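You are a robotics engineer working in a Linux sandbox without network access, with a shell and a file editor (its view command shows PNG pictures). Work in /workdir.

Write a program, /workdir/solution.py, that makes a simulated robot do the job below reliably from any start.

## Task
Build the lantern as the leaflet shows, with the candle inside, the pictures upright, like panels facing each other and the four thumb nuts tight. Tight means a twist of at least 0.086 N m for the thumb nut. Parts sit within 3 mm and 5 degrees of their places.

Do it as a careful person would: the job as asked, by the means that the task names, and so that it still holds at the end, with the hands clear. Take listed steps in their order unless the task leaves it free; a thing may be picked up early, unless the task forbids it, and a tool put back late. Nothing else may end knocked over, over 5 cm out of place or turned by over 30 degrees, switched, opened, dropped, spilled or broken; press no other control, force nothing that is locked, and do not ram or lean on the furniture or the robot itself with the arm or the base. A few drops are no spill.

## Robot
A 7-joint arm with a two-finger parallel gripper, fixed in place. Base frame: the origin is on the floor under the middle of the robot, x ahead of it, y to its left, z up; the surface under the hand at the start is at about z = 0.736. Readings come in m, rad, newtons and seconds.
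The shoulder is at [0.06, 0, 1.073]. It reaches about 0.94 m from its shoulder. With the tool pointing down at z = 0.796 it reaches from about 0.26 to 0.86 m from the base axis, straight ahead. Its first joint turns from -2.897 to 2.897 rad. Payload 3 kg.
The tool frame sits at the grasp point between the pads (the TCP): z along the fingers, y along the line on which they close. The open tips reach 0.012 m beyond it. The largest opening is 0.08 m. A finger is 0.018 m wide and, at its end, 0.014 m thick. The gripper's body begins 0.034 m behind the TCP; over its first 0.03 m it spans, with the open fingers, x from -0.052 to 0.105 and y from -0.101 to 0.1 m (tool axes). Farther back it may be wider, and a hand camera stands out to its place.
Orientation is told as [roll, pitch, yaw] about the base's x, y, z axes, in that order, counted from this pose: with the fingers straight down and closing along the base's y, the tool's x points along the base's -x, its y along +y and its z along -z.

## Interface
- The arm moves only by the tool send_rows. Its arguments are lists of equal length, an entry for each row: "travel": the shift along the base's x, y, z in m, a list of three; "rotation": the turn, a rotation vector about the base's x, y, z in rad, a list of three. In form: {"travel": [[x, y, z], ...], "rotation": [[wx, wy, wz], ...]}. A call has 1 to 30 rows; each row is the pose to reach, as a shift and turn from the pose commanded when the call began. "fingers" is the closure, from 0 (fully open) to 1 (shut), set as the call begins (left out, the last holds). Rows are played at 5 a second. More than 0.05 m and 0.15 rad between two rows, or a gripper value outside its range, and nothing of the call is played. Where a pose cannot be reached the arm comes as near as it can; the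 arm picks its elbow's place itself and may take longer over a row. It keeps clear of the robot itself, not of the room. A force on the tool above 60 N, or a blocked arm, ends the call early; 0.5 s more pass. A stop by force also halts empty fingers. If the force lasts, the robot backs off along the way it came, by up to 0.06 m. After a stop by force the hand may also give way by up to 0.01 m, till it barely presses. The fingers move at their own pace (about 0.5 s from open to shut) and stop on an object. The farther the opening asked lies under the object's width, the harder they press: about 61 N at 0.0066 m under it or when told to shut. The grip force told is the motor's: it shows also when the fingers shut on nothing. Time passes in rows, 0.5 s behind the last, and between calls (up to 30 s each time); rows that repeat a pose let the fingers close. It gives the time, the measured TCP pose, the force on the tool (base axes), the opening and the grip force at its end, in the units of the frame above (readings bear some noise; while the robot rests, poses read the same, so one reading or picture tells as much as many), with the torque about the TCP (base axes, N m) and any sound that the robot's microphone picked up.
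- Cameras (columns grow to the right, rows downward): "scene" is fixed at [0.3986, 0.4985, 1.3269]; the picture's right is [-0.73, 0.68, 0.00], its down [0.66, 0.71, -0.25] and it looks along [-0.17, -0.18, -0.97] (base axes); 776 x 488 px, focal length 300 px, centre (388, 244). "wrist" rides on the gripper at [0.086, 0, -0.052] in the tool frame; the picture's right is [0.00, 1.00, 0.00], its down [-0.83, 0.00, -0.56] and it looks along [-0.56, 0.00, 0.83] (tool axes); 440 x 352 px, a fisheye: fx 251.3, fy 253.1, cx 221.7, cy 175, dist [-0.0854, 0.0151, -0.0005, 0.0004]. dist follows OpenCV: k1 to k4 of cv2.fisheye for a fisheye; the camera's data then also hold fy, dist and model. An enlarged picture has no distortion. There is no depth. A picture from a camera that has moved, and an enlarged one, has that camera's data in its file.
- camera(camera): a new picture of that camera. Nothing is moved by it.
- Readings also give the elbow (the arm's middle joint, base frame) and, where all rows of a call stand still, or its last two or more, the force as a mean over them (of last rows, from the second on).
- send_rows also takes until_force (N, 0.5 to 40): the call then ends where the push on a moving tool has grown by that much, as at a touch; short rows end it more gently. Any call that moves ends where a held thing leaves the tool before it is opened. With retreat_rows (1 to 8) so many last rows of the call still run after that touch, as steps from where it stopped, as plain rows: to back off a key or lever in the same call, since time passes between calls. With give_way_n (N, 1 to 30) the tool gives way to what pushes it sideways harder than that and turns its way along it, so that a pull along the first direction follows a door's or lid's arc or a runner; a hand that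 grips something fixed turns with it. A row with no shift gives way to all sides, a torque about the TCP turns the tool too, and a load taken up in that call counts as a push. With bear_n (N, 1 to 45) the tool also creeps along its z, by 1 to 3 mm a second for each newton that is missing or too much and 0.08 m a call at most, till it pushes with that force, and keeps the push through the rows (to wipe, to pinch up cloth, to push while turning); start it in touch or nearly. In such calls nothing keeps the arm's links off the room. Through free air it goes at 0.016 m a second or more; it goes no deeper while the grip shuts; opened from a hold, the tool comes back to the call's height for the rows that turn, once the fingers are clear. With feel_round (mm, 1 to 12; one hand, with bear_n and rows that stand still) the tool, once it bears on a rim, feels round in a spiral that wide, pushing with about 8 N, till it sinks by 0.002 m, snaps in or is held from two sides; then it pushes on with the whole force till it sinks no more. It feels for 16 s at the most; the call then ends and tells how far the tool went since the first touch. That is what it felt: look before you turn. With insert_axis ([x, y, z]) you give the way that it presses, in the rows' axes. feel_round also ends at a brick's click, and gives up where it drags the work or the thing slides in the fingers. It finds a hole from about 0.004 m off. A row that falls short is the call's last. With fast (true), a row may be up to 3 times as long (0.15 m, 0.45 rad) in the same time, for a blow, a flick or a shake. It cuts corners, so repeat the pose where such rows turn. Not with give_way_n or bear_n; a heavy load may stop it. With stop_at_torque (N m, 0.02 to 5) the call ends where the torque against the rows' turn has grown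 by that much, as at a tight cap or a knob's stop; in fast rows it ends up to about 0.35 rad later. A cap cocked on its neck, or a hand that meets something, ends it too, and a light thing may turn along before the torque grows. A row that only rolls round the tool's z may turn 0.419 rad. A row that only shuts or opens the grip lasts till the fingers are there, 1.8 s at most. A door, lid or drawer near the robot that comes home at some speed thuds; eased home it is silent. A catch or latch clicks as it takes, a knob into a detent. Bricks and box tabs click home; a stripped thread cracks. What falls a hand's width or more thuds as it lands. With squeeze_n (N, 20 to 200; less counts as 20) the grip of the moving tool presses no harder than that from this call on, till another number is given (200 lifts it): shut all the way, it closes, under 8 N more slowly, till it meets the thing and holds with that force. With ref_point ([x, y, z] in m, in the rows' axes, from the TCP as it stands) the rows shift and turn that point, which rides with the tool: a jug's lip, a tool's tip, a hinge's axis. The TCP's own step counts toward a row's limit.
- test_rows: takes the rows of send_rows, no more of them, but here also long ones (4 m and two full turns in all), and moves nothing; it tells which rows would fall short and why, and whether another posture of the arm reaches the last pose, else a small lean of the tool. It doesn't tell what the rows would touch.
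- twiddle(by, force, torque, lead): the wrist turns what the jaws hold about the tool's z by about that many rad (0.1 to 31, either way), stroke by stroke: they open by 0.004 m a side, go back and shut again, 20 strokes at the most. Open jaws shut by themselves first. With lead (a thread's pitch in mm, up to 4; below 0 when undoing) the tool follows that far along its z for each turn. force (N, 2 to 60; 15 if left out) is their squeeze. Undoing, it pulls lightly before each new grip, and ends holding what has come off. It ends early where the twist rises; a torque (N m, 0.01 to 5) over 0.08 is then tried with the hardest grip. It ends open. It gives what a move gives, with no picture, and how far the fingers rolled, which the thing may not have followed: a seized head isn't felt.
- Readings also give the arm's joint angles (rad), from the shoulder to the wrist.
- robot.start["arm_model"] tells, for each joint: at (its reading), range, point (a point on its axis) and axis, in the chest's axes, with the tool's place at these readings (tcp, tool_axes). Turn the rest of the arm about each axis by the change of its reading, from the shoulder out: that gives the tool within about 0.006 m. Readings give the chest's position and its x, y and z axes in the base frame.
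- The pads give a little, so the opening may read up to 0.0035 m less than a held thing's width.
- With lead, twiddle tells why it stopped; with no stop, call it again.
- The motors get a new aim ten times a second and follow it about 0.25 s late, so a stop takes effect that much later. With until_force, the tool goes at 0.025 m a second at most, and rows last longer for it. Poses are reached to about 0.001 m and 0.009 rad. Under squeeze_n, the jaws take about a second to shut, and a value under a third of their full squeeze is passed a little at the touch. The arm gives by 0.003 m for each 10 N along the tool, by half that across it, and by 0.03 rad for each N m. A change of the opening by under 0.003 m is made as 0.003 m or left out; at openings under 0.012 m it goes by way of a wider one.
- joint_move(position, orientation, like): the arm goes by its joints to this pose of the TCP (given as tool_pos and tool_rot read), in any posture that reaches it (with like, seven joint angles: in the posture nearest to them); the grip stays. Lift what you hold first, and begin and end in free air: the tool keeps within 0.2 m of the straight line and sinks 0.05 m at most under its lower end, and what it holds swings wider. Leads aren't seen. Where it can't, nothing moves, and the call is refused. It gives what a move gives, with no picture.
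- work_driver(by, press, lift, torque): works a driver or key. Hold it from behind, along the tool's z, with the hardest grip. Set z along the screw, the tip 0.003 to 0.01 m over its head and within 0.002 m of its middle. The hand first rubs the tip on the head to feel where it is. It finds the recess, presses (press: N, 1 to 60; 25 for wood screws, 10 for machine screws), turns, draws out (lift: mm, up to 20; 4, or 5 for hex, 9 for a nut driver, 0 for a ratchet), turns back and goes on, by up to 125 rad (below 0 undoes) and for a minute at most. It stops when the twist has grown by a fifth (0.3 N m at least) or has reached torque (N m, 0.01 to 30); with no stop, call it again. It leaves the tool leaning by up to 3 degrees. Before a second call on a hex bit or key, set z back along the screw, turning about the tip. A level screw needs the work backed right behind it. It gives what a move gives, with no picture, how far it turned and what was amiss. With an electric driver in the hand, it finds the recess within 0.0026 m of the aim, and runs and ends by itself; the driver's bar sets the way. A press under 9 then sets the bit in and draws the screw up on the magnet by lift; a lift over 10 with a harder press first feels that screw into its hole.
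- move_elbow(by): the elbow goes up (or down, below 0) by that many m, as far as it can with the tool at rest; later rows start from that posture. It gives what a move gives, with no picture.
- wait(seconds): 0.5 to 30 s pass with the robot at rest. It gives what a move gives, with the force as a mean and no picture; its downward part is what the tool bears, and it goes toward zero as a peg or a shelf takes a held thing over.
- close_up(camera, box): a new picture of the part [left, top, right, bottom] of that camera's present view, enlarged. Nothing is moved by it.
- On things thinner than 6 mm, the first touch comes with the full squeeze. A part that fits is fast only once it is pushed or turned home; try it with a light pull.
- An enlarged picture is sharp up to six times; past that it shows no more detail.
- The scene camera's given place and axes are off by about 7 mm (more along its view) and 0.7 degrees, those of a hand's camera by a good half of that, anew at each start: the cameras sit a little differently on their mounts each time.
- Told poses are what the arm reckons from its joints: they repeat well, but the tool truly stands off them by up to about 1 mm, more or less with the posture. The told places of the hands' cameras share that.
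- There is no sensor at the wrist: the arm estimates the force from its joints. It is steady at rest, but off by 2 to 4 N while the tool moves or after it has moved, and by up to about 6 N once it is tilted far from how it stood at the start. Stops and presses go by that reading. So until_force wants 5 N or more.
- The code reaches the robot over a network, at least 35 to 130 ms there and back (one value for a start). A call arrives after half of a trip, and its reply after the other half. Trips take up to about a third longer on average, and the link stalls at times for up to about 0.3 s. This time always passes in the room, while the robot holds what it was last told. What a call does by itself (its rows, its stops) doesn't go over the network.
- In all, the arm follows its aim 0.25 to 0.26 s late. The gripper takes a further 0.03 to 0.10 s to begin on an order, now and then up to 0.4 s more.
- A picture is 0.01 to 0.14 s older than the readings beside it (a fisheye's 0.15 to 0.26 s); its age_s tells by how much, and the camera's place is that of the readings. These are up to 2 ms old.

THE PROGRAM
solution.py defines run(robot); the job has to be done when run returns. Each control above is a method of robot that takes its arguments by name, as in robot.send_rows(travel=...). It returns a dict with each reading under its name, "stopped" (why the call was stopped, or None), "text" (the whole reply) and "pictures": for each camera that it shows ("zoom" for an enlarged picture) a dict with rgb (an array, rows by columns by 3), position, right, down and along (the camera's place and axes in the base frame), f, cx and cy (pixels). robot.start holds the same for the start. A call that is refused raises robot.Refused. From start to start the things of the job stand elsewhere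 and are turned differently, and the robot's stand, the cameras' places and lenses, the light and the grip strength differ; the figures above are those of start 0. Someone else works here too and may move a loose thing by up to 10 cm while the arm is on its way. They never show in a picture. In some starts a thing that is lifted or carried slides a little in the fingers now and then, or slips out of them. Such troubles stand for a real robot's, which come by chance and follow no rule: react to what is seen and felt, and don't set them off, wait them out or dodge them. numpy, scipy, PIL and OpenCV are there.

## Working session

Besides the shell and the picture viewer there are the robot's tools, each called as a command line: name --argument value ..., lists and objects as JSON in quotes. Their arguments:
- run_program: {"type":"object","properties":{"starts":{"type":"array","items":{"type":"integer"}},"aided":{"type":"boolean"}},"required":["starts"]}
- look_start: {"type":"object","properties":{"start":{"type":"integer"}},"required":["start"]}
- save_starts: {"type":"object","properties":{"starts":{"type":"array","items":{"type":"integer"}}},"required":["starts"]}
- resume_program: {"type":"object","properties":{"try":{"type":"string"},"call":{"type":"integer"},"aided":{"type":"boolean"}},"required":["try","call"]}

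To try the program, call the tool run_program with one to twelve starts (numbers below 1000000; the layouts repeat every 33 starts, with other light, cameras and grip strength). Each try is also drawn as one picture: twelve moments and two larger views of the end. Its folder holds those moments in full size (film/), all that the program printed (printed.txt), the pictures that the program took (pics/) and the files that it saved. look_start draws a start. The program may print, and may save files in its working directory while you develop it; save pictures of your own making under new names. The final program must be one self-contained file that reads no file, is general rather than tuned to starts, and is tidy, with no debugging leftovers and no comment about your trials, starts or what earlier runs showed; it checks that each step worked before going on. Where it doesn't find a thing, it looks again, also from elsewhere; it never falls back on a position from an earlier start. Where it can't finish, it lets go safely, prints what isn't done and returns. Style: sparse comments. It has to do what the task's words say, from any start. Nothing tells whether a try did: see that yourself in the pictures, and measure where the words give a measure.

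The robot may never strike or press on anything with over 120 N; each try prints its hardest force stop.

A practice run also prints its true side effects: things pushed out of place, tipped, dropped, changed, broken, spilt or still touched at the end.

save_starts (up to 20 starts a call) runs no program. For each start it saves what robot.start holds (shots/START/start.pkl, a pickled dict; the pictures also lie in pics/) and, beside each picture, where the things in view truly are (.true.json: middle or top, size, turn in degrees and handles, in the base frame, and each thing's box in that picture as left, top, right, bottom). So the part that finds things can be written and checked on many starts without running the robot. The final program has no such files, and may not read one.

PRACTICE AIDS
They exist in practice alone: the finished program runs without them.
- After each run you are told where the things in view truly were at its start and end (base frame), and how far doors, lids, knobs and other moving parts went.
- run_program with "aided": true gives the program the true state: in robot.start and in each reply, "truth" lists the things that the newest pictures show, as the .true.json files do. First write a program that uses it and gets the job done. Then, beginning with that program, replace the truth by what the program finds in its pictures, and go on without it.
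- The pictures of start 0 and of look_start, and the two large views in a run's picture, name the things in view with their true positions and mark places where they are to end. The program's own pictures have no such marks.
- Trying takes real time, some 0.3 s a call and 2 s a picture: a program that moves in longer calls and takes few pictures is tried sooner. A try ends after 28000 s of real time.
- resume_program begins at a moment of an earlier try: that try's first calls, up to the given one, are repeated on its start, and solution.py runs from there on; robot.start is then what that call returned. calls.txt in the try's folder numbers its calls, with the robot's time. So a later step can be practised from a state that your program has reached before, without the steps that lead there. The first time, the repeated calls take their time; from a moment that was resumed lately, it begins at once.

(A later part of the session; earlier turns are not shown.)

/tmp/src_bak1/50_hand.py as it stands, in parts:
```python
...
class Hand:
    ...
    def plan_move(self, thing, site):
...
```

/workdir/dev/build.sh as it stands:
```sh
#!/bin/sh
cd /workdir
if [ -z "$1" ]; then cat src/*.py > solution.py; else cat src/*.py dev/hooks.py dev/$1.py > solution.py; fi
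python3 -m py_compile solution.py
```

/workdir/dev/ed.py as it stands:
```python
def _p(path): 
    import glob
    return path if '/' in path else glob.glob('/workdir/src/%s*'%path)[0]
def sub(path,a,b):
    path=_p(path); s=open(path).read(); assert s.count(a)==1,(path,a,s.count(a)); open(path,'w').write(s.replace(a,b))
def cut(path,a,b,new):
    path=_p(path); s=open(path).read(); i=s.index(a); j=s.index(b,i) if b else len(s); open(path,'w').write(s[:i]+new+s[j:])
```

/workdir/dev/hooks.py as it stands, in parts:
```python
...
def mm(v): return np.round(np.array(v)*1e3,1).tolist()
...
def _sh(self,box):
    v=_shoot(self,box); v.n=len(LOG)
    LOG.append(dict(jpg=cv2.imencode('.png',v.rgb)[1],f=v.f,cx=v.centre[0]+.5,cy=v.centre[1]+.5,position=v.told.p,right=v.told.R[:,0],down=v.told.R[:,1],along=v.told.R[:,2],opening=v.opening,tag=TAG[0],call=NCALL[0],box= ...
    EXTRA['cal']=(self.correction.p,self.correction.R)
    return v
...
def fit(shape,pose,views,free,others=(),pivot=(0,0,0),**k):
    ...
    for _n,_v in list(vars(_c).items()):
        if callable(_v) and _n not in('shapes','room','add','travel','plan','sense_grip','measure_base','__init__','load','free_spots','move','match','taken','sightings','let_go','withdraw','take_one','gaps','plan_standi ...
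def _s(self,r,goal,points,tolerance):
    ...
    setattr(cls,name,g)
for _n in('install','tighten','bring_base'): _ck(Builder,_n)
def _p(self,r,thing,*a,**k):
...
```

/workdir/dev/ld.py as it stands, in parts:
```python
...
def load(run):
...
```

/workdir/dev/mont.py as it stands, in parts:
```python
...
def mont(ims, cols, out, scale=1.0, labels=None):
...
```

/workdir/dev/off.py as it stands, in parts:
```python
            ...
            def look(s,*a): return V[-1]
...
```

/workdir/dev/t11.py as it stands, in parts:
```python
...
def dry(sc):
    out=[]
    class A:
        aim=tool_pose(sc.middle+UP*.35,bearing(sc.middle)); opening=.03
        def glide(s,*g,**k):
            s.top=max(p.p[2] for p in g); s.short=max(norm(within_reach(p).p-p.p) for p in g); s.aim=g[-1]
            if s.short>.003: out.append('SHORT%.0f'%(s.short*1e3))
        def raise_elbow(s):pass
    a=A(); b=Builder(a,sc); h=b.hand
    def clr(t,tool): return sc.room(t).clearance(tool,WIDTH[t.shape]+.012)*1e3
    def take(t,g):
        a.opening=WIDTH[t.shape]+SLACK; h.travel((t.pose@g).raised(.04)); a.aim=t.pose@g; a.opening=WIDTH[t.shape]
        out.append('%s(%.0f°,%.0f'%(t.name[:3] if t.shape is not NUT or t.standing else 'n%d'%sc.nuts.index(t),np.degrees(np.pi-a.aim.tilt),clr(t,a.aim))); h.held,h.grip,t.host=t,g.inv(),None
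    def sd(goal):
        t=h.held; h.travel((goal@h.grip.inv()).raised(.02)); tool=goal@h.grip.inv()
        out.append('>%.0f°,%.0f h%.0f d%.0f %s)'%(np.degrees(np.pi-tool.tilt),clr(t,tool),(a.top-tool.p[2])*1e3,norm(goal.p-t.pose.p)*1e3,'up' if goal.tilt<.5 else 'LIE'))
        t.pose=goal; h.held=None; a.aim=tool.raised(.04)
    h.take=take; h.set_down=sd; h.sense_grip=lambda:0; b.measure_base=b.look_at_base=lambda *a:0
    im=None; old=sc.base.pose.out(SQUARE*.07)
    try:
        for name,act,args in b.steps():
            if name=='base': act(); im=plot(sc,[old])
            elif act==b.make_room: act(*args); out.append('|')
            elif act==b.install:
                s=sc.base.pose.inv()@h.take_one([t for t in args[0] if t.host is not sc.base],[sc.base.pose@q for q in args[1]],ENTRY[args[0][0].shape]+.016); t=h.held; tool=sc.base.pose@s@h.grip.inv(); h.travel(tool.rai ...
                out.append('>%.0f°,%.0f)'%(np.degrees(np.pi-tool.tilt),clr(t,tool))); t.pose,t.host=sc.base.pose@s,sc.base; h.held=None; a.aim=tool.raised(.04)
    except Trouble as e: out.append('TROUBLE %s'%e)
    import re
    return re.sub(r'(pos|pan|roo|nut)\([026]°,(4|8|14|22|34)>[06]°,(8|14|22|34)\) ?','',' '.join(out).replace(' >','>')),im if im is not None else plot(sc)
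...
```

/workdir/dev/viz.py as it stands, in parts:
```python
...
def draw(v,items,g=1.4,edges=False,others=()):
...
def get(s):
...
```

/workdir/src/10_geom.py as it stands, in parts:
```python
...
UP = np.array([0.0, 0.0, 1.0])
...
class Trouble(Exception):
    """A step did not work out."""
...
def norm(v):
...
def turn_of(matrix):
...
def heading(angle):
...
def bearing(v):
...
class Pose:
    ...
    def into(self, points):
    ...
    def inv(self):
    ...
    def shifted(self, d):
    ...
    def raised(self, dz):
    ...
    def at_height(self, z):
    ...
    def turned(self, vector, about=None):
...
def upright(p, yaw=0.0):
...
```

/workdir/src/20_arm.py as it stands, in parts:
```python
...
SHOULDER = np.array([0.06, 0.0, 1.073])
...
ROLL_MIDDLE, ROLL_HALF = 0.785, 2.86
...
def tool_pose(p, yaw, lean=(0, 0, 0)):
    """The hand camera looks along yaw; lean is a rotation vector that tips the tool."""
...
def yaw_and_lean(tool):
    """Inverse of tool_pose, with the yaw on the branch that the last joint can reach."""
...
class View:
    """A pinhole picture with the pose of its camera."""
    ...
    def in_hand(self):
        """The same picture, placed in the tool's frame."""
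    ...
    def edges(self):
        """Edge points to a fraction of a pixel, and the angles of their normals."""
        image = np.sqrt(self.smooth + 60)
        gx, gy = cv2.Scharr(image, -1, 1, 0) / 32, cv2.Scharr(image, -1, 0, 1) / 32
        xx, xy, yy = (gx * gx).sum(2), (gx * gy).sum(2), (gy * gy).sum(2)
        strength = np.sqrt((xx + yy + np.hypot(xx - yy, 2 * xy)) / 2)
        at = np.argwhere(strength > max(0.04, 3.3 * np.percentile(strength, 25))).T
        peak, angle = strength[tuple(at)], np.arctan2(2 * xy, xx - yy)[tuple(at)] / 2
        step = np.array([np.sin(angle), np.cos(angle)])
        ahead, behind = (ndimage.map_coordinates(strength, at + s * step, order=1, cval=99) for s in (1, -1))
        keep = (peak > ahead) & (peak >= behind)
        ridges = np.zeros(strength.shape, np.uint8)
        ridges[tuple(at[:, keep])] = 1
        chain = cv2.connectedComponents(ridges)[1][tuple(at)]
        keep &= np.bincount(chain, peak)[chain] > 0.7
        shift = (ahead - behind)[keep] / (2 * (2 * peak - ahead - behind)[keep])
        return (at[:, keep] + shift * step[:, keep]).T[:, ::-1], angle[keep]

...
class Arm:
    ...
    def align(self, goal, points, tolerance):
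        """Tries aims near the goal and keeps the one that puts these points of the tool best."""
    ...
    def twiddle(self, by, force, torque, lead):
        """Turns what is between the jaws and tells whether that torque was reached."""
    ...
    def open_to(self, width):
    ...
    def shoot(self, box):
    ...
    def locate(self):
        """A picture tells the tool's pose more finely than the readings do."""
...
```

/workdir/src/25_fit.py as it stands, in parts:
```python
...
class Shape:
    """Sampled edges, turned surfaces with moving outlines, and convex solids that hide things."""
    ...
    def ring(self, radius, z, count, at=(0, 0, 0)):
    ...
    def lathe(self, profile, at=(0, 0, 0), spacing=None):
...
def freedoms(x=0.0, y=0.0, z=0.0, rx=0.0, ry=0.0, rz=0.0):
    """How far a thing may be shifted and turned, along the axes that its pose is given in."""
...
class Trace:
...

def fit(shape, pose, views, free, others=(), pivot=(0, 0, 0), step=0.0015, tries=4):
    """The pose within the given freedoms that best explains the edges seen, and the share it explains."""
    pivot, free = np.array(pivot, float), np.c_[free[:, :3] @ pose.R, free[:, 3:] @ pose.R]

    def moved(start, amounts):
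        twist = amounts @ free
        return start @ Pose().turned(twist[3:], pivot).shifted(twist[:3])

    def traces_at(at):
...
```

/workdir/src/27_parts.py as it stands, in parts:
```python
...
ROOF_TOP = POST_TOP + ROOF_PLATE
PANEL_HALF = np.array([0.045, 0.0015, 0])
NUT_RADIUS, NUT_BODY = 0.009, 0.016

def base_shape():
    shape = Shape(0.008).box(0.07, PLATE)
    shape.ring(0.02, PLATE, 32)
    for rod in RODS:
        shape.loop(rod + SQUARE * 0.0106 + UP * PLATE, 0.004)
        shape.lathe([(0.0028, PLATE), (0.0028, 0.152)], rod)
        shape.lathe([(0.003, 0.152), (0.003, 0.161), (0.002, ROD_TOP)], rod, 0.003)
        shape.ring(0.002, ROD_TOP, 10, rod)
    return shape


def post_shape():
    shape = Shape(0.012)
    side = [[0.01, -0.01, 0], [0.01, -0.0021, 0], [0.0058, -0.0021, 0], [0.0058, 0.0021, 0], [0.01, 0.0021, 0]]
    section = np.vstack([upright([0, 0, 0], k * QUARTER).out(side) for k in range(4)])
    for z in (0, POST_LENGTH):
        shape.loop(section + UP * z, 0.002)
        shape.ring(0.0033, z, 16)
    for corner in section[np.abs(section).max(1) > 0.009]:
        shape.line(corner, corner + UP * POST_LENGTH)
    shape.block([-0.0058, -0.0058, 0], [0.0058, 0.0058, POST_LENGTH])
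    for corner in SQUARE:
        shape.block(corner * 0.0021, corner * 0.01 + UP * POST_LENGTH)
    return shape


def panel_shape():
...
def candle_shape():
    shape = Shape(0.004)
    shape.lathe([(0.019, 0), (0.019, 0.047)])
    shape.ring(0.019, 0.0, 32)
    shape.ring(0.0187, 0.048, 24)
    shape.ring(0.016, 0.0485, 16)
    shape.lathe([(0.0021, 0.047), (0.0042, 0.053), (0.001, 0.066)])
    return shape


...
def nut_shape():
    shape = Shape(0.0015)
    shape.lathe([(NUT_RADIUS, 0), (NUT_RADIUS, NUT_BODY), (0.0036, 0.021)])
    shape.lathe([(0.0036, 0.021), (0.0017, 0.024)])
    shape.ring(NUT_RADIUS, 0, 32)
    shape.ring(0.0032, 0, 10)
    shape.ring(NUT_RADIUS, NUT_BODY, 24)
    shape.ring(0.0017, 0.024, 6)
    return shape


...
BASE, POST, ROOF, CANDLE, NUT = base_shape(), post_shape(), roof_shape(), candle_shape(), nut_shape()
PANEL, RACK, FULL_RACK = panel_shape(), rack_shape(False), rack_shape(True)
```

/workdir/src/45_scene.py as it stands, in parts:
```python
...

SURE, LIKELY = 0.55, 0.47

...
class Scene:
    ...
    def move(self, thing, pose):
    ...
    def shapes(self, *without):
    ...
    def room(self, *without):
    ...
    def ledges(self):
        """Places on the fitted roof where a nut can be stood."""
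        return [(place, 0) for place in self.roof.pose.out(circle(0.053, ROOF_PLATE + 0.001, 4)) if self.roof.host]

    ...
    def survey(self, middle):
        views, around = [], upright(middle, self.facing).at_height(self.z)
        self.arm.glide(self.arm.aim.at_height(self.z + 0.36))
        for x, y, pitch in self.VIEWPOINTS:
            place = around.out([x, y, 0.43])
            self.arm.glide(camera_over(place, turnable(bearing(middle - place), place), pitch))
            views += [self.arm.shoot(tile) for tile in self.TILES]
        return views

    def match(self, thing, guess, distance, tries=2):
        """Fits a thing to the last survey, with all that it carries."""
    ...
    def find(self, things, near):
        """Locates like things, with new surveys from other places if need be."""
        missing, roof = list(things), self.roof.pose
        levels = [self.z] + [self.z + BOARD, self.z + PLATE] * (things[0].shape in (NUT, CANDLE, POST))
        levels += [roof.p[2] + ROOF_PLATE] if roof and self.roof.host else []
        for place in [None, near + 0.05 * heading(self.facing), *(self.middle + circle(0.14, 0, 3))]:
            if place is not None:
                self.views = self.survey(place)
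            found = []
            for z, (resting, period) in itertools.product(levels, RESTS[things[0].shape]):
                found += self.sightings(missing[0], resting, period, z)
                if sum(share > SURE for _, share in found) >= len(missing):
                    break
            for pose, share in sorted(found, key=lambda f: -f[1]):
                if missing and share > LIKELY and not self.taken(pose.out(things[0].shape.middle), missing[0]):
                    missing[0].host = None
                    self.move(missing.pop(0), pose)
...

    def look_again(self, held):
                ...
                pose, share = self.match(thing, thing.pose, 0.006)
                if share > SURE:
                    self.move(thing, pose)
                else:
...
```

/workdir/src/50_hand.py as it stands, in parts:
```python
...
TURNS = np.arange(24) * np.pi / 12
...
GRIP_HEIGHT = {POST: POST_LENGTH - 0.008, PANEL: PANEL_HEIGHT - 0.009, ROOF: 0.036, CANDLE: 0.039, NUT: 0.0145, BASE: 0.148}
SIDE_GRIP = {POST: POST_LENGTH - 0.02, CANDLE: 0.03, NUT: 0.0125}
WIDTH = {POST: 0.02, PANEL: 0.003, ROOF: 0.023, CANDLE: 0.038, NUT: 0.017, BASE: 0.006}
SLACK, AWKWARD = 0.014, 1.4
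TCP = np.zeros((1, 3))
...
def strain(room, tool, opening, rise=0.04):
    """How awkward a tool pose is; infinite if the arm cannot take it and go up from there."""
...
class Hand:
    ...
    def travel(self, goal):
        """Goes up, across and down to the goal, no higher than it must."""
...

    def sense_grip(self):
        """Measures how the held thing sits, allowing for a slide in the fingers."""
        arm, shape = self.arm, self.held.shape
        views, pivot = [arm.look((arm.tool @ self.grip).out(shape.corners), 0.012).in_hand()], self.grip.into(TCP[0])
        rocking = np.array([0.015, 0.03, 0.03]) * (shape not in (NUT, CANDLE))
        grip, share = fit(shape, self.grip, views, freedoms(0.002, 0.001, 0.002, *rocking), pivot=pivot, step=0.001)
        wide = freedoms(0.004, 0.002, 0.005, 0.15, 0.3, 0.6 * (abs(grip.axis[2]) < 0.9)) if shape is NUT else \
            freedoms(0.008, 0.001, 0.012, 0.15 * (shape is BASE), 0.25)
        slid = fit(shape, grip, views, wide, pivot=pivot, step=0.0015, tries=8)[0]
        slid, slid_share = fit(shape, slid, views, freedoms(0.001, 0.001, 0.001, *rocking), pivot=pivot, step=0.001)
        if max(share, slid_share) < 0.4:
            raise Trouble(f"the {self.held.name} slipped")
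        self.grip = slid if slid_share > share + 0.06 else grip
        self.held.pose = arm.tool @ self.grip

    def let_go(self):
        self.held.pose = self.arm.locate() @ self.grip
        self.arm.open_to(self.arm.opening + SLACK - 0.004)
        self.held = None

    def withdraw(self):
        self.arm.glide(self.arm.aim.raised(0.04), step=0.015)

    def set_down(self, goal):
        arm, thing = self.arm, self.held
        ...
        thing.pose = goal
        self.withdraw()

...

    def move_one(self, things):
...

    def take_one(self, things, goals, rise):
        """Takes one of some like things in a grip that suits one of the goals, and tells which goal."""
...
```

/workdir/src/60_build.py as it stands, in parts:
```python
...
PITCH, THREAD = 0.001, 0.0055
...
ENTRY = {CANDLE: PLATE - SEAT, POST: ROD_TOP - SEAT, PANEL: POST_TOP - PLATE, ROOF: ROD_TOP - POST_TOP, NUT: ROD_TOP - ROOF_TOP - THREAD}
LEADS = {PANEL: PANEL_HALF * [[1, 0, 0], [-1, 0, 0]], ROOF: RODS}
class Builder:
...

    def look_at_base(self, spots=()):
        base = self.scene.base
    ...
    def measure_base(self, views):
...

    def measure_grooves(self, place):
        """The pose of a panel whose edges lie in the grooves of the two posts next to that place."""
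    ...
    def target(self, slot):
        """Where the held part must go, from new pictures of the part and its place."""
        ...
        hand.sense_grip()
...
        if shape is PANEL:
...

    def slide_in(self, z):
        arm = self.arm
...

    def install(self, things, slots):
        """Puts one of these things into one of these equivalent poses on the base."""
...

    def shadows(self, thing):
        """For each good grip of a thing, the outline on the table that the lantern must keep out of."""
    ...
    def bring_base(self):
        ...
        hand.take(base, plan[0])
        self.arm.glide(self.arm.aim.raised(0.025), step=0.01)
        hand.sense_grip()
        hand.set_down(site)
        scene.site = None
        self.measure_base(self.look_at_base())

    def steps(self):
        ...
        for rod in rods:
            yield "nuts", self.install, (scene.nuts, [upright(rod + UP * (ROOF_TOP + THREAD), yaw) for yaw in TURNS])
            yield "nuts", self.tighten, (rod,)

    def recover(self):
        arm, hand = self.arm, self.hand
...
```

View /workdir/v/a.png

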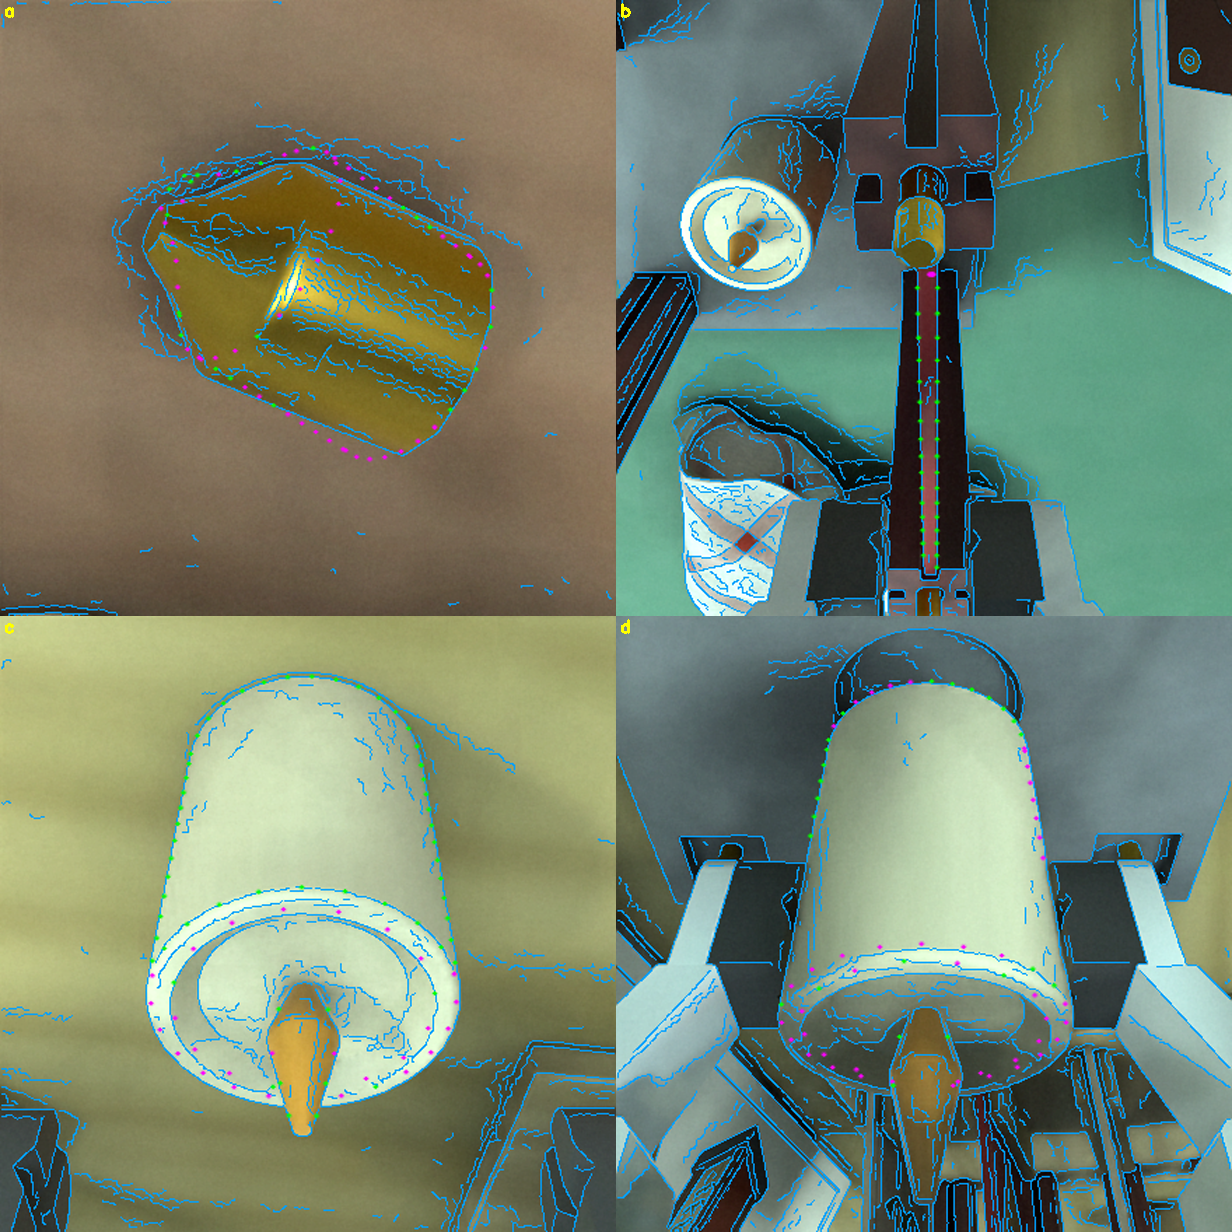

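```bash
cd /workdir/dev; cat > t18.py <<'E'
from viz import *
def cases(shape,who,runs):
    out=[]
    for r in runs:
        try: L,V=load(r)
        except Exception: continue
        for i,f in enumerate(L.get('fits',[])):
            if f['shape']==shape and f['who'] in who:
                v=V[f['views'][0]]; v=v.in_hand() if f['hand'] else v
                if out and out[-1][3]==(r,f['views'][0]): continue
                out.append([v,Pose(*f['start']),f['who'],(r,f['views'][0])])
    return out
runs=[os.path.basename(p) for p in sorted(glob.glob('/workdir/runs/01[4-9]_*')+glob.glob('/workdir/runs/027_*'))]
def nut(p):
    R,B,r1,z1,r2,z2,r0=p; s=Shape(.0015); s.lathe([(R,0),(R,B),(r1,z1)]); s.lathe([(r1,z1),(r2,z2)]); s.ring(R,0,32); s.ring(r0,0,10); s.ring(R,B,24); s.ring(r2,z2,6); return s
def can(p):
    R,B,r1,z1,r2,z2,f0,f1,fz,f2,fz2=p; s=Shape(.004); s.lathe([(R,0),(R,B)]); s.ring(R,0,32); s.ring(r1,z1,24); s.ring(r2,z2,16); s.lathe([(f0,.047),(f1,fz),(f2,fz2)]); return s
if __name__=='__main__':
  N=sys.argv[1]
  mk,p=(nut,[9,16,3.6,21,1.7,24,3.2]) if N=='NUT' else (can,[19,49,19,49.2,16,50,2.1,4.2,55,1,66])
  p=np.array(p)*1e-3; C=cases(N,('take','pick','centre_on','tighten'),runs)[:8]; H=cases(N,('sense_grip',),runs)[::3][:5] if N=='CANDLE' else []
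  print([(c[2],c[3]) for c in C+H])
  def fr(c,s,d): return freedoms(d,d,.0003) if c[2]=='sense_grip' else freedoms(d,d,d*(c[2] in('centre_on','tighten')),rz=(c[1].tilt>1)*d*60)
  C+=H
  for c in C: c[1]=fit(mk(p),c[1],[c[0]],fr(c,0,.004),pivot=UP*.012,step=.0006,tries=8)[0]
  def sc(p):
    s=mk(p); return np.mean([fit(s,c[1],[c[0]],fr(c,s,.0004),pivot=UP*.012,step=.0009,tries=1)[1] for c in C])
  best=sc(p); print(best)
  for d in (.0008,.0004,.0004,.0002,.0002,.0001):
    for i in range(len(p)):
        for sg in (1,-1):
            while True:
                q=p.copy(); q[i]+=sg*d; v=sc(q)
                if v>best+1e-3: best,p=v,q
                else: break
    print(round(best,3),mm(p))
  s=mk(p); mont([draw(c[0],[(s,fit(s,c[1],[c[0]],fr(c,s,.0004),pivot=UP*.012,step=.0009,tries=1)[0])],1.5) for c in (C[:4] if N=='NUT' else C[:2]+C[-2:])],4,'/workdir/v/%s.png'%N,1,list('abcd'))
E
python3 t18.py NUT & python3 t18.py CANDLE > /tmp/c.txt; wait; cat /tmp/c.txt;  python3 -c "
import cv2,numpy as np
cv2.imwrite('/workdir/v/a.png',np.vstack([cv2.imread('/workdir/v/%s.png'%c) for c in ('NUT','CANDLE')]))"
```

```text
[('take', ('019_start0', 0)), ('take', ('019_start0', 4)), ('take', ('027_start21', 24)), ('take', ('027_start26', 24)), ('take', ('027_start26', 44)), ('take', ('027_start26', 49))]
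0.6465728241643931
0.651 [9.0, 15.2, 3.6, 21.0, 1.7, 24.0, 3.2]
0.689 [9.0, 15.6, 4.0, 21.0, 2.1, 24.0, 3.2]
0.689 [9.0, 15.6, 4.0, 21.0, 2.1, 24.0, 3.2]
0.775 [8.8, 16.0, 4.0, 21.0, 1.9, 24.0, 3.2]
0.775 [8.8, 16.0, 4.0, 21.0, 1.9, 24.0, 3.2]
0.779 [8.8, 16.0, 4.0, 21.0, 2.0, 24.0, 3.2]
[('take', ('018_start0', 24)), ('take', ('018_start18', 24)), ('take', ('027_start21', 38)), ('take', ('027_start26', 61)), ('take', ('027_start5', 24)), ('sense_grip', ('018_start0', 28)), ('sense_grip', ('027_start21', 53)), ('sense_grip', ('027_start26', 70)), ('sense_grip', ('027_start5', 27))]
0.7375999471646588
0.881 [19.0, 51.4, 18.2, 49.2, 16.0, 50.0, 4.5, 4.2, 55.0, 1.0, 66.0]
0.881 [19.0, 51.4, 18.2, 49.2, 16.0, 50.0, 4.5, 4.2, 55.0, 1.0, 66.0]
0.881 [19.0, 51.4, 18.2, 49.2, 16.0, 50.0, 4.5, 4.2, 55.0, 1.0, 66.0]
0.93 [19.2, 50.6, 18.2, 49.2, 16.0, 50.0, 4.5, 4.0, 55.0, 0.8, 66.0]
0.942 [19.2, 50.2, 18.2, 49.2, 16.0, 50.0, 4.7, 4.0, 55.0, 0.8, 66.0]
0.959 [19.2, 50.2, 18.2, 49.2, 16.0, 50.0, 4.6, 4.0, 55.0, 0.7, 66.1]
```

View /workdir/v/a.png

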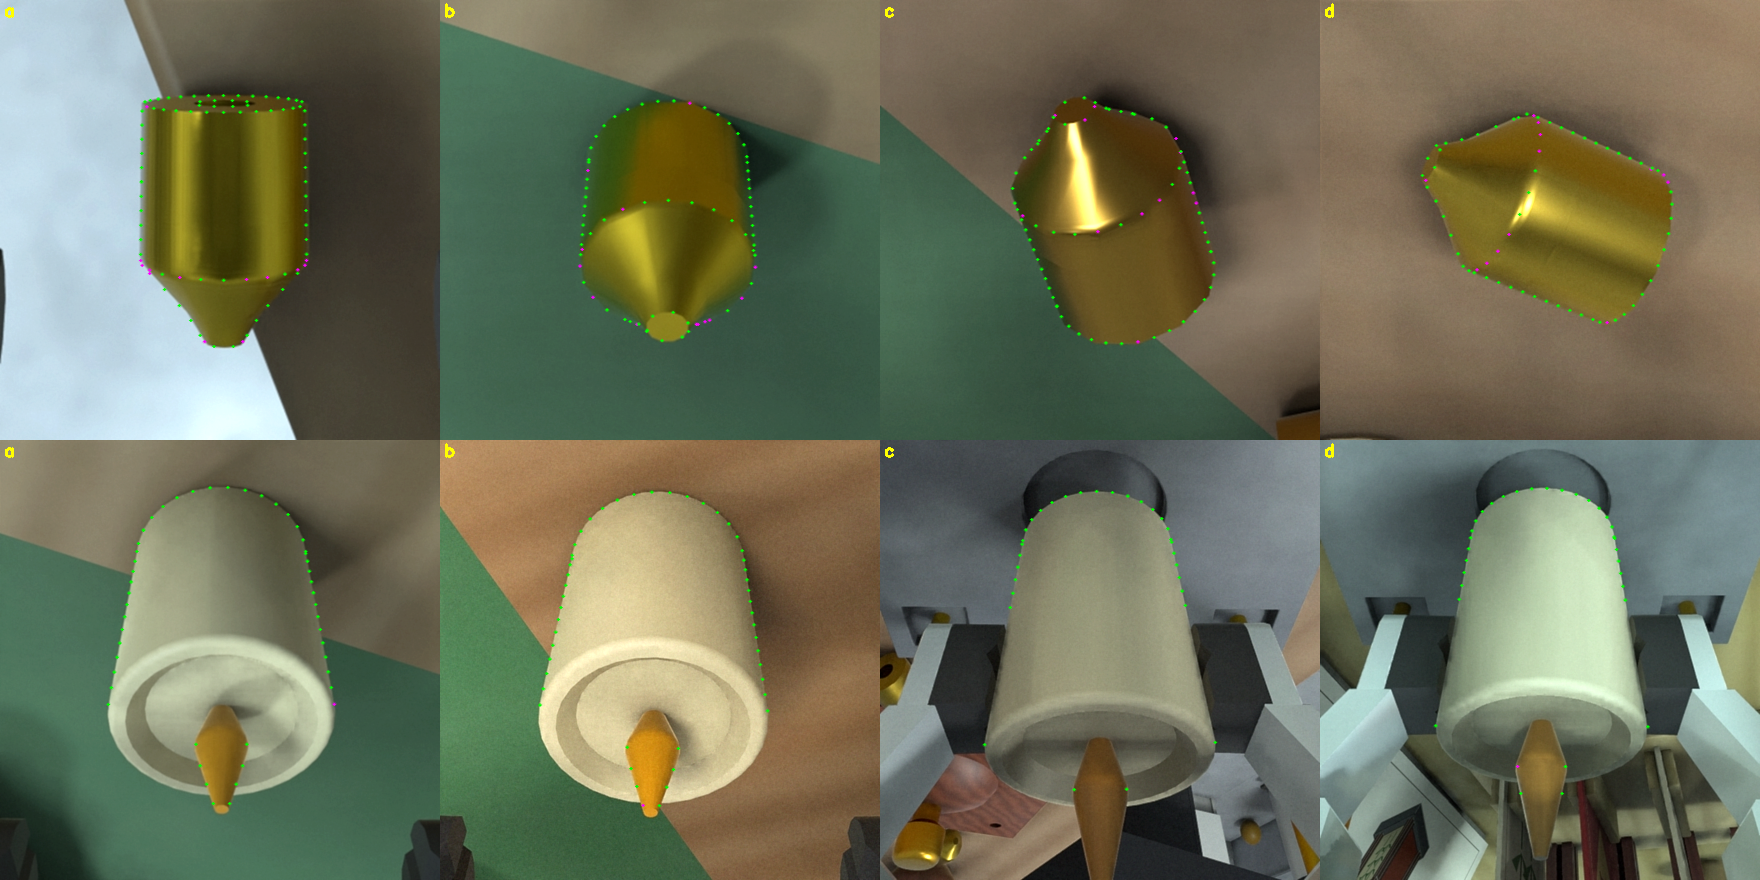

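```bash
cd /workdir/dev; python3 - <<'E'
from ed import *
cut('/workdir/dev/t18.py',"    R,B,r1,z1,r2,z2,f0","if __name__","    R,B,r1,z1,r2,z2,f0,f1,fz,f2,fz2=p; s=Shape(.004); s.lathe([(R,0),(R,.047)]); s.ring(R,0,32); s.ring(r1,z1,24); s.ring(r2,z2,16); s.lathe([(.002,.046),(f1,fz),(f2,fz2)],spacing=.002); s.ring(f2,fz2,6); return s\n")
sub('/workdir/dev/t18.py',"[19,49,19,49.2,16,50,2.1,4.2,55,1,66]","[19.1,49,18.8,49,15.7,50,2.1,4.0,55,.8,66]")
E
python3 t18.py CANDLE | tail -3
```

```text
0.839 [19.1, 49.0, 19.2, 48.6, 16.1, 49.6, 2.1, 4.4, 53.6, 1.0, 65.8]
0.839 [19.1, 49.0, 19.2, 48.6, 16.1, 49.6, 2.1, 4.4, 53.6, 1.0, 65.8]
0.851 [19.2, 49.0, 19.2, 48.6, 16.1, 49.6, 2.1, 4.4, 53.6, 1.0, 65.7]
```

View /workdir/v/CANDLE.png

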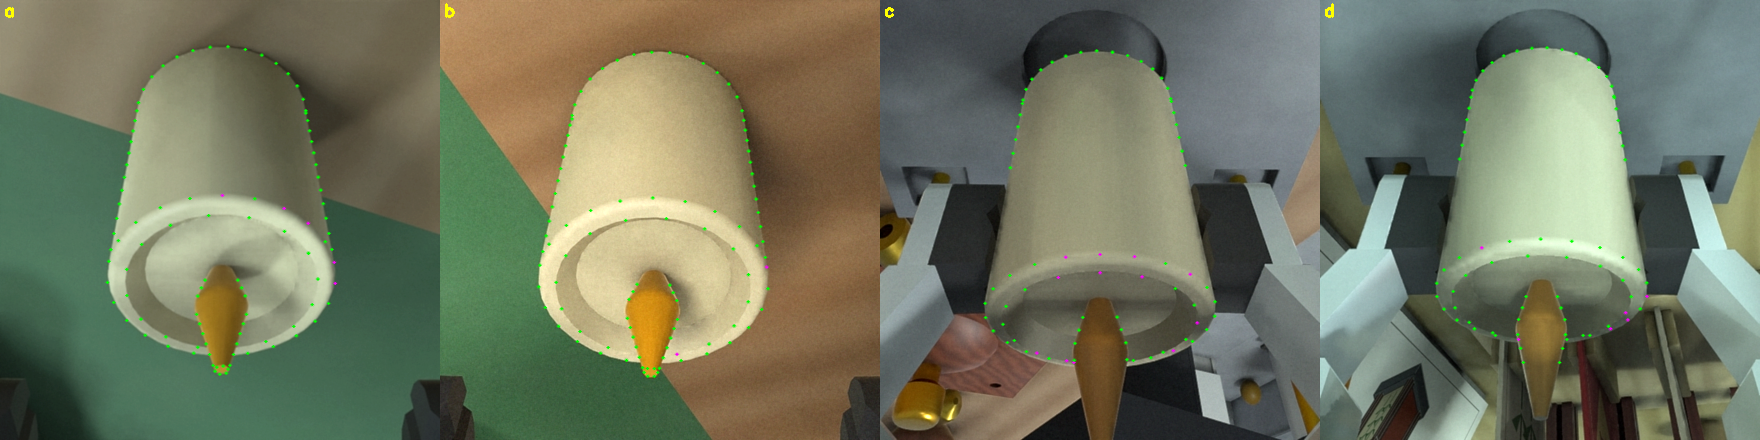

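```bash
cd /workdir/dev; python3 - <<'E'
from ed import *
cut('27',"    shape.lathe([(0.019, 0), (0.019, 0.047)])","    return shape",'''    shape.lathe([(0.0191, 0), (0.0191, 0.048)])
    for radius, z, count in (0.0191, 0, 32), (0.0191, 0.0485, 24), (0.016, 0.0497, 16):
        shape.ring(radius, z, count)
    shape.lathe([(0.002, 0.046), (0.0044, 0.0536), (0.001, 0.066)], spacing=0.003)
''')
cut('27',"    shape.lathe([(NUT_RADIUS, 0), (NUT","    return shape",'''    shape.lathe([(NUT_RADIUS, 0), (NUT_RADIUS, NUT_BODY), (0.004, 0.021)])
    shape.lathe([(0.004, 0.021), (0.002, 0.024)])
    for radius, z, count in (NUT_RADIUS, 0, 32), (0.0032, 0, 10), (NUT_RADIUS, NUT_BODY, 16), (0.002, 0.024, 10):
        shape.ring(radius, z, count)
''')
sub('27',"NUT_BODY = 0.009,","NUT_BODY = 0.0088,")
sub('20',"        ahead, behind = (ndimage.map_coordinates(strength, at + s * step, order=1, cval=99) for s in (1, -1))\n        keep = (peak > ahead) & (peak >= behind)\n",
"        ahead, behind, *flanks = (ndimage.map_coordinates(strength, at + s * step, order=1, cval=99) for s in (1, -1, 3, -3, 7, -7))\n        keep = (peak > ahead) & (peak >= behind) & (peak - np.sort(flanks, 0)[KK[0]] > KK[1] * floor)\n")
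sub('20',"        at = np.argwhere(strength > max(0.04, 3.3 * np.percentile(strength, 25))).T","        floor = max(0.04, 3.3 * np.percentile(strength, 25))\n        at = np.argwhere(strength > floor).T")
E
cat > t19.py <<'E'
import ld
from viz import *
D=[load(r) for r in ('027_start5','027_start21','027_start26','019_start0')]
rng=np.random.default_rng(0)
for kk in eval(sys.argv[1]):
    ld.KK=kk; res={}
    for L,V in D:
        for v in V: v.__dict__.pop('edges',0); v.__dict__.pop('edge_maps',0)
        for f in L['fits'][:40]:
            if f['who'] not in('take','measure_base','check','measure_grooves') or f['share']<.5: continue
            sh=globals()[f['shape']]; vs=[V[n] for n in f['views']]; o=[(globals()[s],Pose(p,R)) for s,p,R in f['others']]; P_=Pose(*f['pose'])
            a=fit(sh,P_,vs,freedoms(.001,.001,.001),o,tries=1,step=.0007)[1]; b=np.mean([fit(sh,P_.shifted(.008*heading(k)),vs,freedoms(.002,.002),o,tries=1)[1] for k in (0,2,4)])
            res.setdefault(f['shape'],[]).append((a,b))
        if 'scene' in L:
            th=[(globals()[s],Pose(p,R)) for _,s,p,R in L['scene']['things']]
            for i in (0,5,9,10,11,12,13,14,15):
                sh,P_=th[i]; o=th[:i]+th[i+1:]
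                res.setdefault('s'+L['scene']['things'][i][0],[]).append([fit(sh,P_.shifted(d*heading(1)),V[3:23],freedoms(.002,.002),o,tries=1,step=.0018)[1] for d in (0,.013)])
    print(kk,' '.join('%s %.2f/%.2f'%(k,*np.mean(v,0)) for k,v in res.items()))
E
python3 t19.py "[(0,-9),(1,.6),(1,1)]" & python3 t19.py "[(0,.8),(2,.6),(1,.8)]"; wait
```

```text
Shell command timed out.
Tool interaction exceeded 880.0 seconds.
```

```bash

```

```text
(no output)
```

```bash
pkill -f t19.py; free -m; ls -la /workdir/runs/027_start*/log.pkl; df -h /workdir | tail -1; du -sh /workdir/runs
```

```text
               total        used        free      shared  buff/cache   available
Mem:            3984         273        3809          13          51        3710
Swap:              0           0           0
-rw-r--r-- 1 agent agent 110791354 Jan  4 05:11 /workdir/runs/027_start21/log.pkl
-rw-r--r-- 1 agent agent 115866030 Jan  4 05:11 /workdir/runs/027_start26/log.pkl
-rw-r--r-- 1 agent agent  97809381 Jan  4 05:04 /workdir/runs/027_start5/log.pkl
/dev/vda        252G  3.1G   79G   4% /
1.6G	/workdir/runs
```

```bash
cd /workdir/dev; python3 - <<'E'
from ed import *
cut('/workdir/dev/ld.py',"    V=[]\n","def tru",'''    class Lazy:
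        def __init__(s): s.c={}
        def __len__(s): return len(L['views'])
        def __getitem__(s,i):
            if isinstance(i,slice): return [s[j] for j in range(len(s))[i]]
            i=range(len(s))[i]
            if i not in s.c:
                p=dict(L['views'][i])
                if 'jpg' in p: p['rgb']=cv2.imdecode(p['jpg'],1)
                v=View(p,Pose(*L['cal']) if 'cal' in L else Pose()); v.tag=p['tag']; v.opening=p['opening']; v.meta=p; s.c[i]=v
            return s.c[i]
    return L,Lazy()
''')
sub('/workdir/dev/t19.py',"        for v in V: v.__dict__.pop('edges',0); v.__dict__.pop('edge_maps',0)\n","        for _,W in D: W.c.clear()\n")
E
(timeout 250 python3 t19.py "[(0,-9),(1,.6),(1,1)]" & timeout 250 python3 t19.py "[(0,.8),(2,.6),(1,.8)]"; wait) 2>&1 | tail
```

```text
(0, 0.8) CANDLE 0.83/0.16 BASE 0.83/0.28 POST 0.94/0.27 PANEL 0.96/0.43 srack 0.71/0.33 spanel 0.62/0.22 sbase 0.83/0.21 sroof 0.77/0.23 scandle 0.69/0.21 snut 0.65/0.18 NUT 0.76/0.21
(2, 0.6) CANDLE 0.83/0.16 BASE 0.81/0.27 POST 0.93/0.26 PANEL 0.96/0.43 srack 0.70/0.27 spanel 0.57/0.15 sbase 0.79/0.19 sroof 0.74/0.21 scandle 0.65/0.14 snut 0.50/0.16 NUT 0.73/0.16
(1, 0.8) CANDLE 0.82/0.16 BASE 0.82/0.28 POST 0.94/0.25 PANEL 0.96/0.43 srack 0.71/0.30 spanel 0.60/0.19 sbase 0.82/0.20 sroof 0.76/0.22 scandle 0.69/0.19 snut 0.62/0.17 NUT 0.75/0.18
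(0, -9) CANDLE 0.84/0.17 BASE 0.83/0.29 POST 0.94/0.28 PANEL 0.96/0.44 srack 0.71/0.35 spanel 0.63/0.23 sbase 0.84/0.19 sroof 0.78/0.26 scandle 0.70/0.21 snut 0.66/0.19 NUT 0.77/0.24
(1, 0.6) CANDLE 0.83/0.16 BASE 0.82/0.28 POST 0.94/0.27 PANEL 0.96/0.44 srack 0.71/0.31 spanel 0.60/0.20 sbase 0.83/0.20 sroof 0.77/0.23 scandle 0.69/0.19 snut 0.62/0.18 NUT 0.76/0.20
(1, 1) CANDLE 0.82/0.14 BASE 0.82/0.28 POST 0.93/0.26 PANEL 0.96/0.42 srack 0.70/0.27 spanel 0.60/0.18 sbase 0.82/0.20 sroof 0.75/0.21 scandle 0.68/0.18 snut 0.61/0.17 NUT 0.74/0.17
```

```bash
cd /workdir/dev; python3 - <<'E'
from ed import *
cut('20',"        ahead, behind, *flanks","        ridges = np.zeros","        ahead, behind = (ndimage.map_coordinates(strength, at + s * step, order=1, cval=99) for s in (1, -1))\n        keep = (peak > ahead) & (peak >= behind)\n")
sub('20',"        floor = max(0.04, 3.3 * np.percentile(strength, 25))\n        at = np.argwhere(strength > floor).T","        at = np.argwhere(strength > max(0.04, 3.3 * np.percentile(strength, 25))).T")
sub('25',"step=0.0015, tries=4):","step=None, tries=4):")
sub('25',"\n    def moved(start, amounts):","    step = step or min(0.0015, shape.spacing / 2)\n\n    def moved(start, amounts):")
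sub('45',"            views += [self.arm.shoot(tile) for tile in self.TILES]\n","            views += [self.arm.shoot(tile) for tile in self.TILES]\n            self.arm.raise_elbow()\n")
sub('45',"ROOF_PLATE + 0.001, 4)","ROOF_PLATE, 4)")
sub('45',"            found = []\n            for z,","            found = [self.match(thing, thing.pose, 0.006) for thing in missing if thing.pose]\n            for z,")
sub('45',"                if share > SURE:\n                    self.move(thing, pose)","                if share > LIKELY:\n                    self.move(thing, pose)")
sub('45',"SURE, LIKELY = 0.55, 0.47","SURE, LIKELY = 0.55, 0.46")
sub('50',"NUT: 0.0125}","NUT: 0.013}")
cut('50',"    def sense_grip","    def let_go",'''    def sense_grip(self):
        """Measures how the held thing sits, allowing for a slide in the fingers."""
        arm, shape = self.arm, self.held.shape
        views, pivot = [arm.look((arm.tool @ self.grip).out(shape.corners), 0.012).in_hand()], self.grip.into(TCP[0])
        rocking = np.array([0.015, 0.03, 0.03]) * (shape not in (NUT, CANDLE))
        grip, share = fit(shape, self.grip, views, freedoms(0.002, 0.001, 0.002, *rocking), pivot=pivot, step=0.0008)
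        wide = freedoms(0.008, 0.001, 0.012, 0.15 * (shape is BASE), 0.25)
        if shape is NUT:
            wide = np.vstack([freedoms(0.004, 0.002, 0.005), np.c_[np.zeros((2, 3)), 0.5 * grip.R.T[:2]]])
        slid = fit(shape, self.grip, views, wide, pivot=pivot, tries=8)[0]
        slid, slid_share = fit(shape, slid, views, freedoms(0.001, 0.001, 0.001, *rocking), pivot=pivot, step=0.0008)
        if max(share, slid_share) < 0.4:
            raise Trouble(f"the {self.held.name} slipped")
        self.grip = slid if slid_share > share + 0.06 else grip
        self.held.pose = arm.tool @ self.grip

    def lift(self, height):
        self.arm.glide(self.arm.aim.raised(height), step=0.015)

''')
cut('50',"    def withdraw","    def set_down","")
sub('50',"        self.withdraw()","        self.lift(0.04)")
cut('50',"    def move_one","    def take_one",'''    def plan_move(self, things):
        for planner, thing in itertools.product([self.plan_standing, self.plan_lying], things):
            plan = planner(thing)
            if plan:
                return thing, *plan
        return None, None, None

    def move_one(self, things):
        """Stands one of these things in the open or else lays it there, and tells which."""
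        thing, grip, goal = self.plan_move([self.held] if self.held else things)
        if thing:
            self.take(thing, grip)
            self.lift(0.03)
            self.sense_grip()
            if norm(turn_of(self.grip.R @ grip.R)) > 0.08:
                goal = self.plan_move([thing])[2] or goal
            self.set_down(goal)
        return thing

''')
cut('60',"    def look_at_base","    def measure_grooves",'''    def measure_base(self, spots=(), spin=0.05):
        """Measures the lantern anew, by its roof once that is on, and tells how far it has turned."""
        arm, scene, base = self.arm, self.scene, self.scene.base
        guide = scene.roof if scene.roof.host else base
        views = [arm.look(guide.corners)] + [arm.look(base.pose.out(spot), 0.025) for spot in spots]
        free = freedoms(0.005, 0.005, 0.002, *[0.002 * (guide is base)] * 2, spin)
        pose, share = fit(guide.shape, guide.pose, views, free, scene.shapes(guide), guide.pose.into(arm.tool.p))
        if share < LIKELY:
            raise Trouble("the base is not where it was")
        change = pose @ guide.pose.inv()
        scene.move(base, change @ base.pose)
        return abs(change.yaw)

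    def measure_stud(self, top):
        pose, share = fit(STUD, Pose(top), [self.arm.look(top, 0.015)], freedoms(0.0015, 0.0015), self.scene.shapes(self.scene.base))
        return pose.p if share > LIKELY else top

''')
cut('60',"        self.measure_base(self.look_at_base(spots))","    def slide_in",'''        if strain(self.scene.room(hand.held), base.pose @ slot @ hand.grip.inv(), arm.opening, ENTRY[shape]) == np.inf:
            raise Trouble(f"the {hand.held.name} sits askew in the fingers")
        self.measure_base(spots)
        if shape is PANEL:
            return self.measure_grooves(base.pose @ slot)
        mouth = base.pose.out(slot.p + UP * ENTRY[shape])
        return upright(self.measure_stud(mouth) if shape is NUT else mouth, (base.pose @ slot).yaw).raised(-ENTRY[shape])

''')
cut('60',"    def install","    def shadows",'''    def insert(self, things, slots):
        """Brings one of these things into one of these equivalent poses on the base and holds it there."""
        arm, hand, base, shape = self.arm, self.hand, self.scene.base, things[0].shape
        loose = [thing for thing in things if thing.host is not base]
        slot = base.pose.inv() @ hand.take_one(loose, [base.pose @ slot for slot in slots], ENTRY[shape] + 0.016)
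        for _ in range(4):
            tool = self.target(slot) @ hand.grip.inv()
            arm.align(tool.raised(ENTRY[shape] + 0.005), hand.grip.out(LEADS.get(shape, TCP)), 0.0004)
            if self.slide_in(tool.p[2]):
                hand.held.pose = base.pose @ slot
                return hand.held
            arm.glide(arm.aim.at_height(tool.p[2] + ENTRY[shape] + 0.014), step=0.015)
        raise Trouble(f"the {hand.held.name} does not go in")

    def occupant(self, things, slot, tolerance):
        place = (self.scene.base.pose @ slot).out(things[0].shape.middle)
        return next((t for t in things if t is not self.hand.held and t.standing and norm(t.middle - place) < tolerance), None)

    def install(self, things, slots):
        thing, base = self.occupant(things, slots[0], 0.002), self.scene.base
        if thing:
            thing.host = base
            return
        thing = self.insert(things, slots)
        self.hand.let_go()
        self.hand.lift(0.04)
        thing.host, view, free = base, self.arm.look(thing.corners), freedoms(0.0015, 0.0015, rz=0.02)
        for _ in range(2):
            pose, share = fit(thing.shape, thing.pose, [view], free, self.scene.shapes(thing))
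            if share > SURE and norm(pose.p - thing.pose.p) < 0.0025:
                return
            with contextlib.suppress(Trouble):
                self.measure_base()
        thing.host = None
        raise Trouble(f"the {thing.name} does not sit right")

    def centre_on(self, nut):
        """Puts the open jaws round a nut on its stud, and tells its height over the roof."""
        arm, base = self.arm, self.scene.base
        if norm((arm.tool.p - nut.pose.out(UP * GRIP_HEIGHT[NUT])) * [1, 1, 0.4]) > 0.006:
            arm.open_to(WIDTH[NUT] + SLACK)
            self.hand.travel(tool_pose(nut.pose.out(UP * 0.05), bearing(nut.pose.p - SHOULDER) + ROLL_MIDDLE))
        pose, share = fit(NUT, nut.pose.raised(-0.002), [arm.look(nut.corners, 0.012)], freedoms(0.004, 0.004, 0.005))
        if share < 0.35:
            nut.host = None
            raise Trouble("a nut is not on its stud")
        arm.align(tool_pose(pose.out(UP * GRIP_HEIGHT[NUT]), yaw_and_lean(arm.aim)[0]), TCP, 0.0006)
        return base.pose.into(pose.p)[2] - ROOF_TOP

    def tighten(self, nut):
        arm = self.arm
        for force in (20, 20, 20, 25, 25, 30, 30):
            turns = self.centre_on(nut) / PITCH
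            if not arm.twiddle(np.clip(2 * np.pi * turns + 5, 5, 24), force, 0.08, PITCH):
                continue
            if self.centre_on(nut) > 0.002:
                arm.twiddle(-7, 30, 0.3, PITCH)
                continue
            torque = 0.17
            for _ in range(5):
                reached = arm.twiddle(0.2, 60, torque, PITCH)
                if self.measure_base(spin=0.25) > 0.05:
                    torque = 0.11
                if reached:
                    return
        raise Trouble("a nut does not come tight")

    def screw_on(self, rod):
        nuts, slots = self.scene.nuts, [upright(rod + UP * (ROOF_TOP + THREAD), yaw) for yaw in TURNS]
        nut = self.occupant(nuts, slots[0], 0.008) or self.insert(nuts, slots)
        nut.host = self.scene.base
        if self.hand.held:
            self.hand.held = None
            self.arm.twiddle(6, 20, 0.08, PITCH)
        self.tighten(nut)
        self.hand.lift(0.04)

''')
sub('60',"        self.arm.glide(self.arm.aim.raised(0.025), step=0.01)\n","        hand.lift(0.025)\n")
sub('60',"        self.measure_base(self.look_at_base())","        self.measure_base()")
cut('60','            yield "nuts", self.install',"    def recover",'            yield "nuts", self.screw_on, (rod,)\n\n')
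sub('50',"        self.held.pose = self.arm.locate() @ self.grip\n        self.arm.open_to","        self.arm.open_to")
sub('27',"def post_shape","""def stud_shape():
    shape = Shape(0.001)
    shape.lathe([(0.003, -0.008), (0.003, -0.001), (0.002, 0)])
    shape.ring(0.002, 0, 12)
    return shape


def post_shape""")
sub('27',"PANEL, RACK, FULL_RACK = panel_shape(),","STUD, PANEL, RACK, FULL_RACK = stud_shape(), panel_shape(),")
sub('/workdir/dev/hooks.py',"('install','tighten','bring_base')","('install','screw_on','bring_base')")
sub('/workdir/dev/hooks.py',"'plan_standing',","'plan_standing','plan_move','lift','occupant','measure_stud','insert',")
sub('/workdir/dev/hooks.py',"cv2.imencode('.png',v.rgb)[1]","cv2.imencode('.jpg',v.rgb,[cv2.IMWRITE_JPEG_QUALITY,97,cv2.IMWRITE_JPEG_SAMPLING_FACTOR,cv2.IMWRITE_JPEG_SAMPLING_FACTOR_444])[1]")
sub('/workdir/dev/t11.py',"            elif act==b.install:\n","            else:\n                if act==b.screw_on: args=sc.nuts,[upright(args[0]+UP*(ROOF_TOP+THREAD),y) for y in TURNS]\n")
sub('/workdir/dev/t11.py',"b.measure_base=b.look_at_base=","b.measure_base=")
E
timeout 200 python3 t11.py 21 5 | cut -c1-500; cd ..; dev/build.sh e0
```

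```text
21 14 n2(11°,4>11°,14 h35 d37 LIE) n3(0°,14>0°,14 h176 d231 LIE) bas(3°,34>3°,34 h25 d136 up) can(0°,14>0°,14) | n2(11°,14>79°,4 h30 d237 up) nut(0°,2>0°,8) n3(11°,22>79°,4 h30 d257 up) nut(0°,2>0°,8) n0(22°,22>22°,22 h34 d95 LIE) n0(11°,14>79°,4 h30 d235 up) nut(0°,2>0°,8) n1(44°,14>44°,19 h33 d81 LIE) n1(11°,34>79°,4 h40 d288 up) nut(0°,2>0°,8)
5 11 can(0°,34>0°,14) | n0(44°,20>46°,4 h40 d359 up) nut(0°,2>0°,8) n2(44°,14>46°,4 h30 d263 up) nut(0°,2>0°,8) n1(11°,8>11°,34 h115 d188 LIE) n1(11°,34>79°,4 h40 d256 up) nut(0°,2>0°,8) n3(11°,34>11°,22 h35 d47 LIE) n3(11°,34>79°,4 h40 d239 up) nut(0°,2>0°,8)
```

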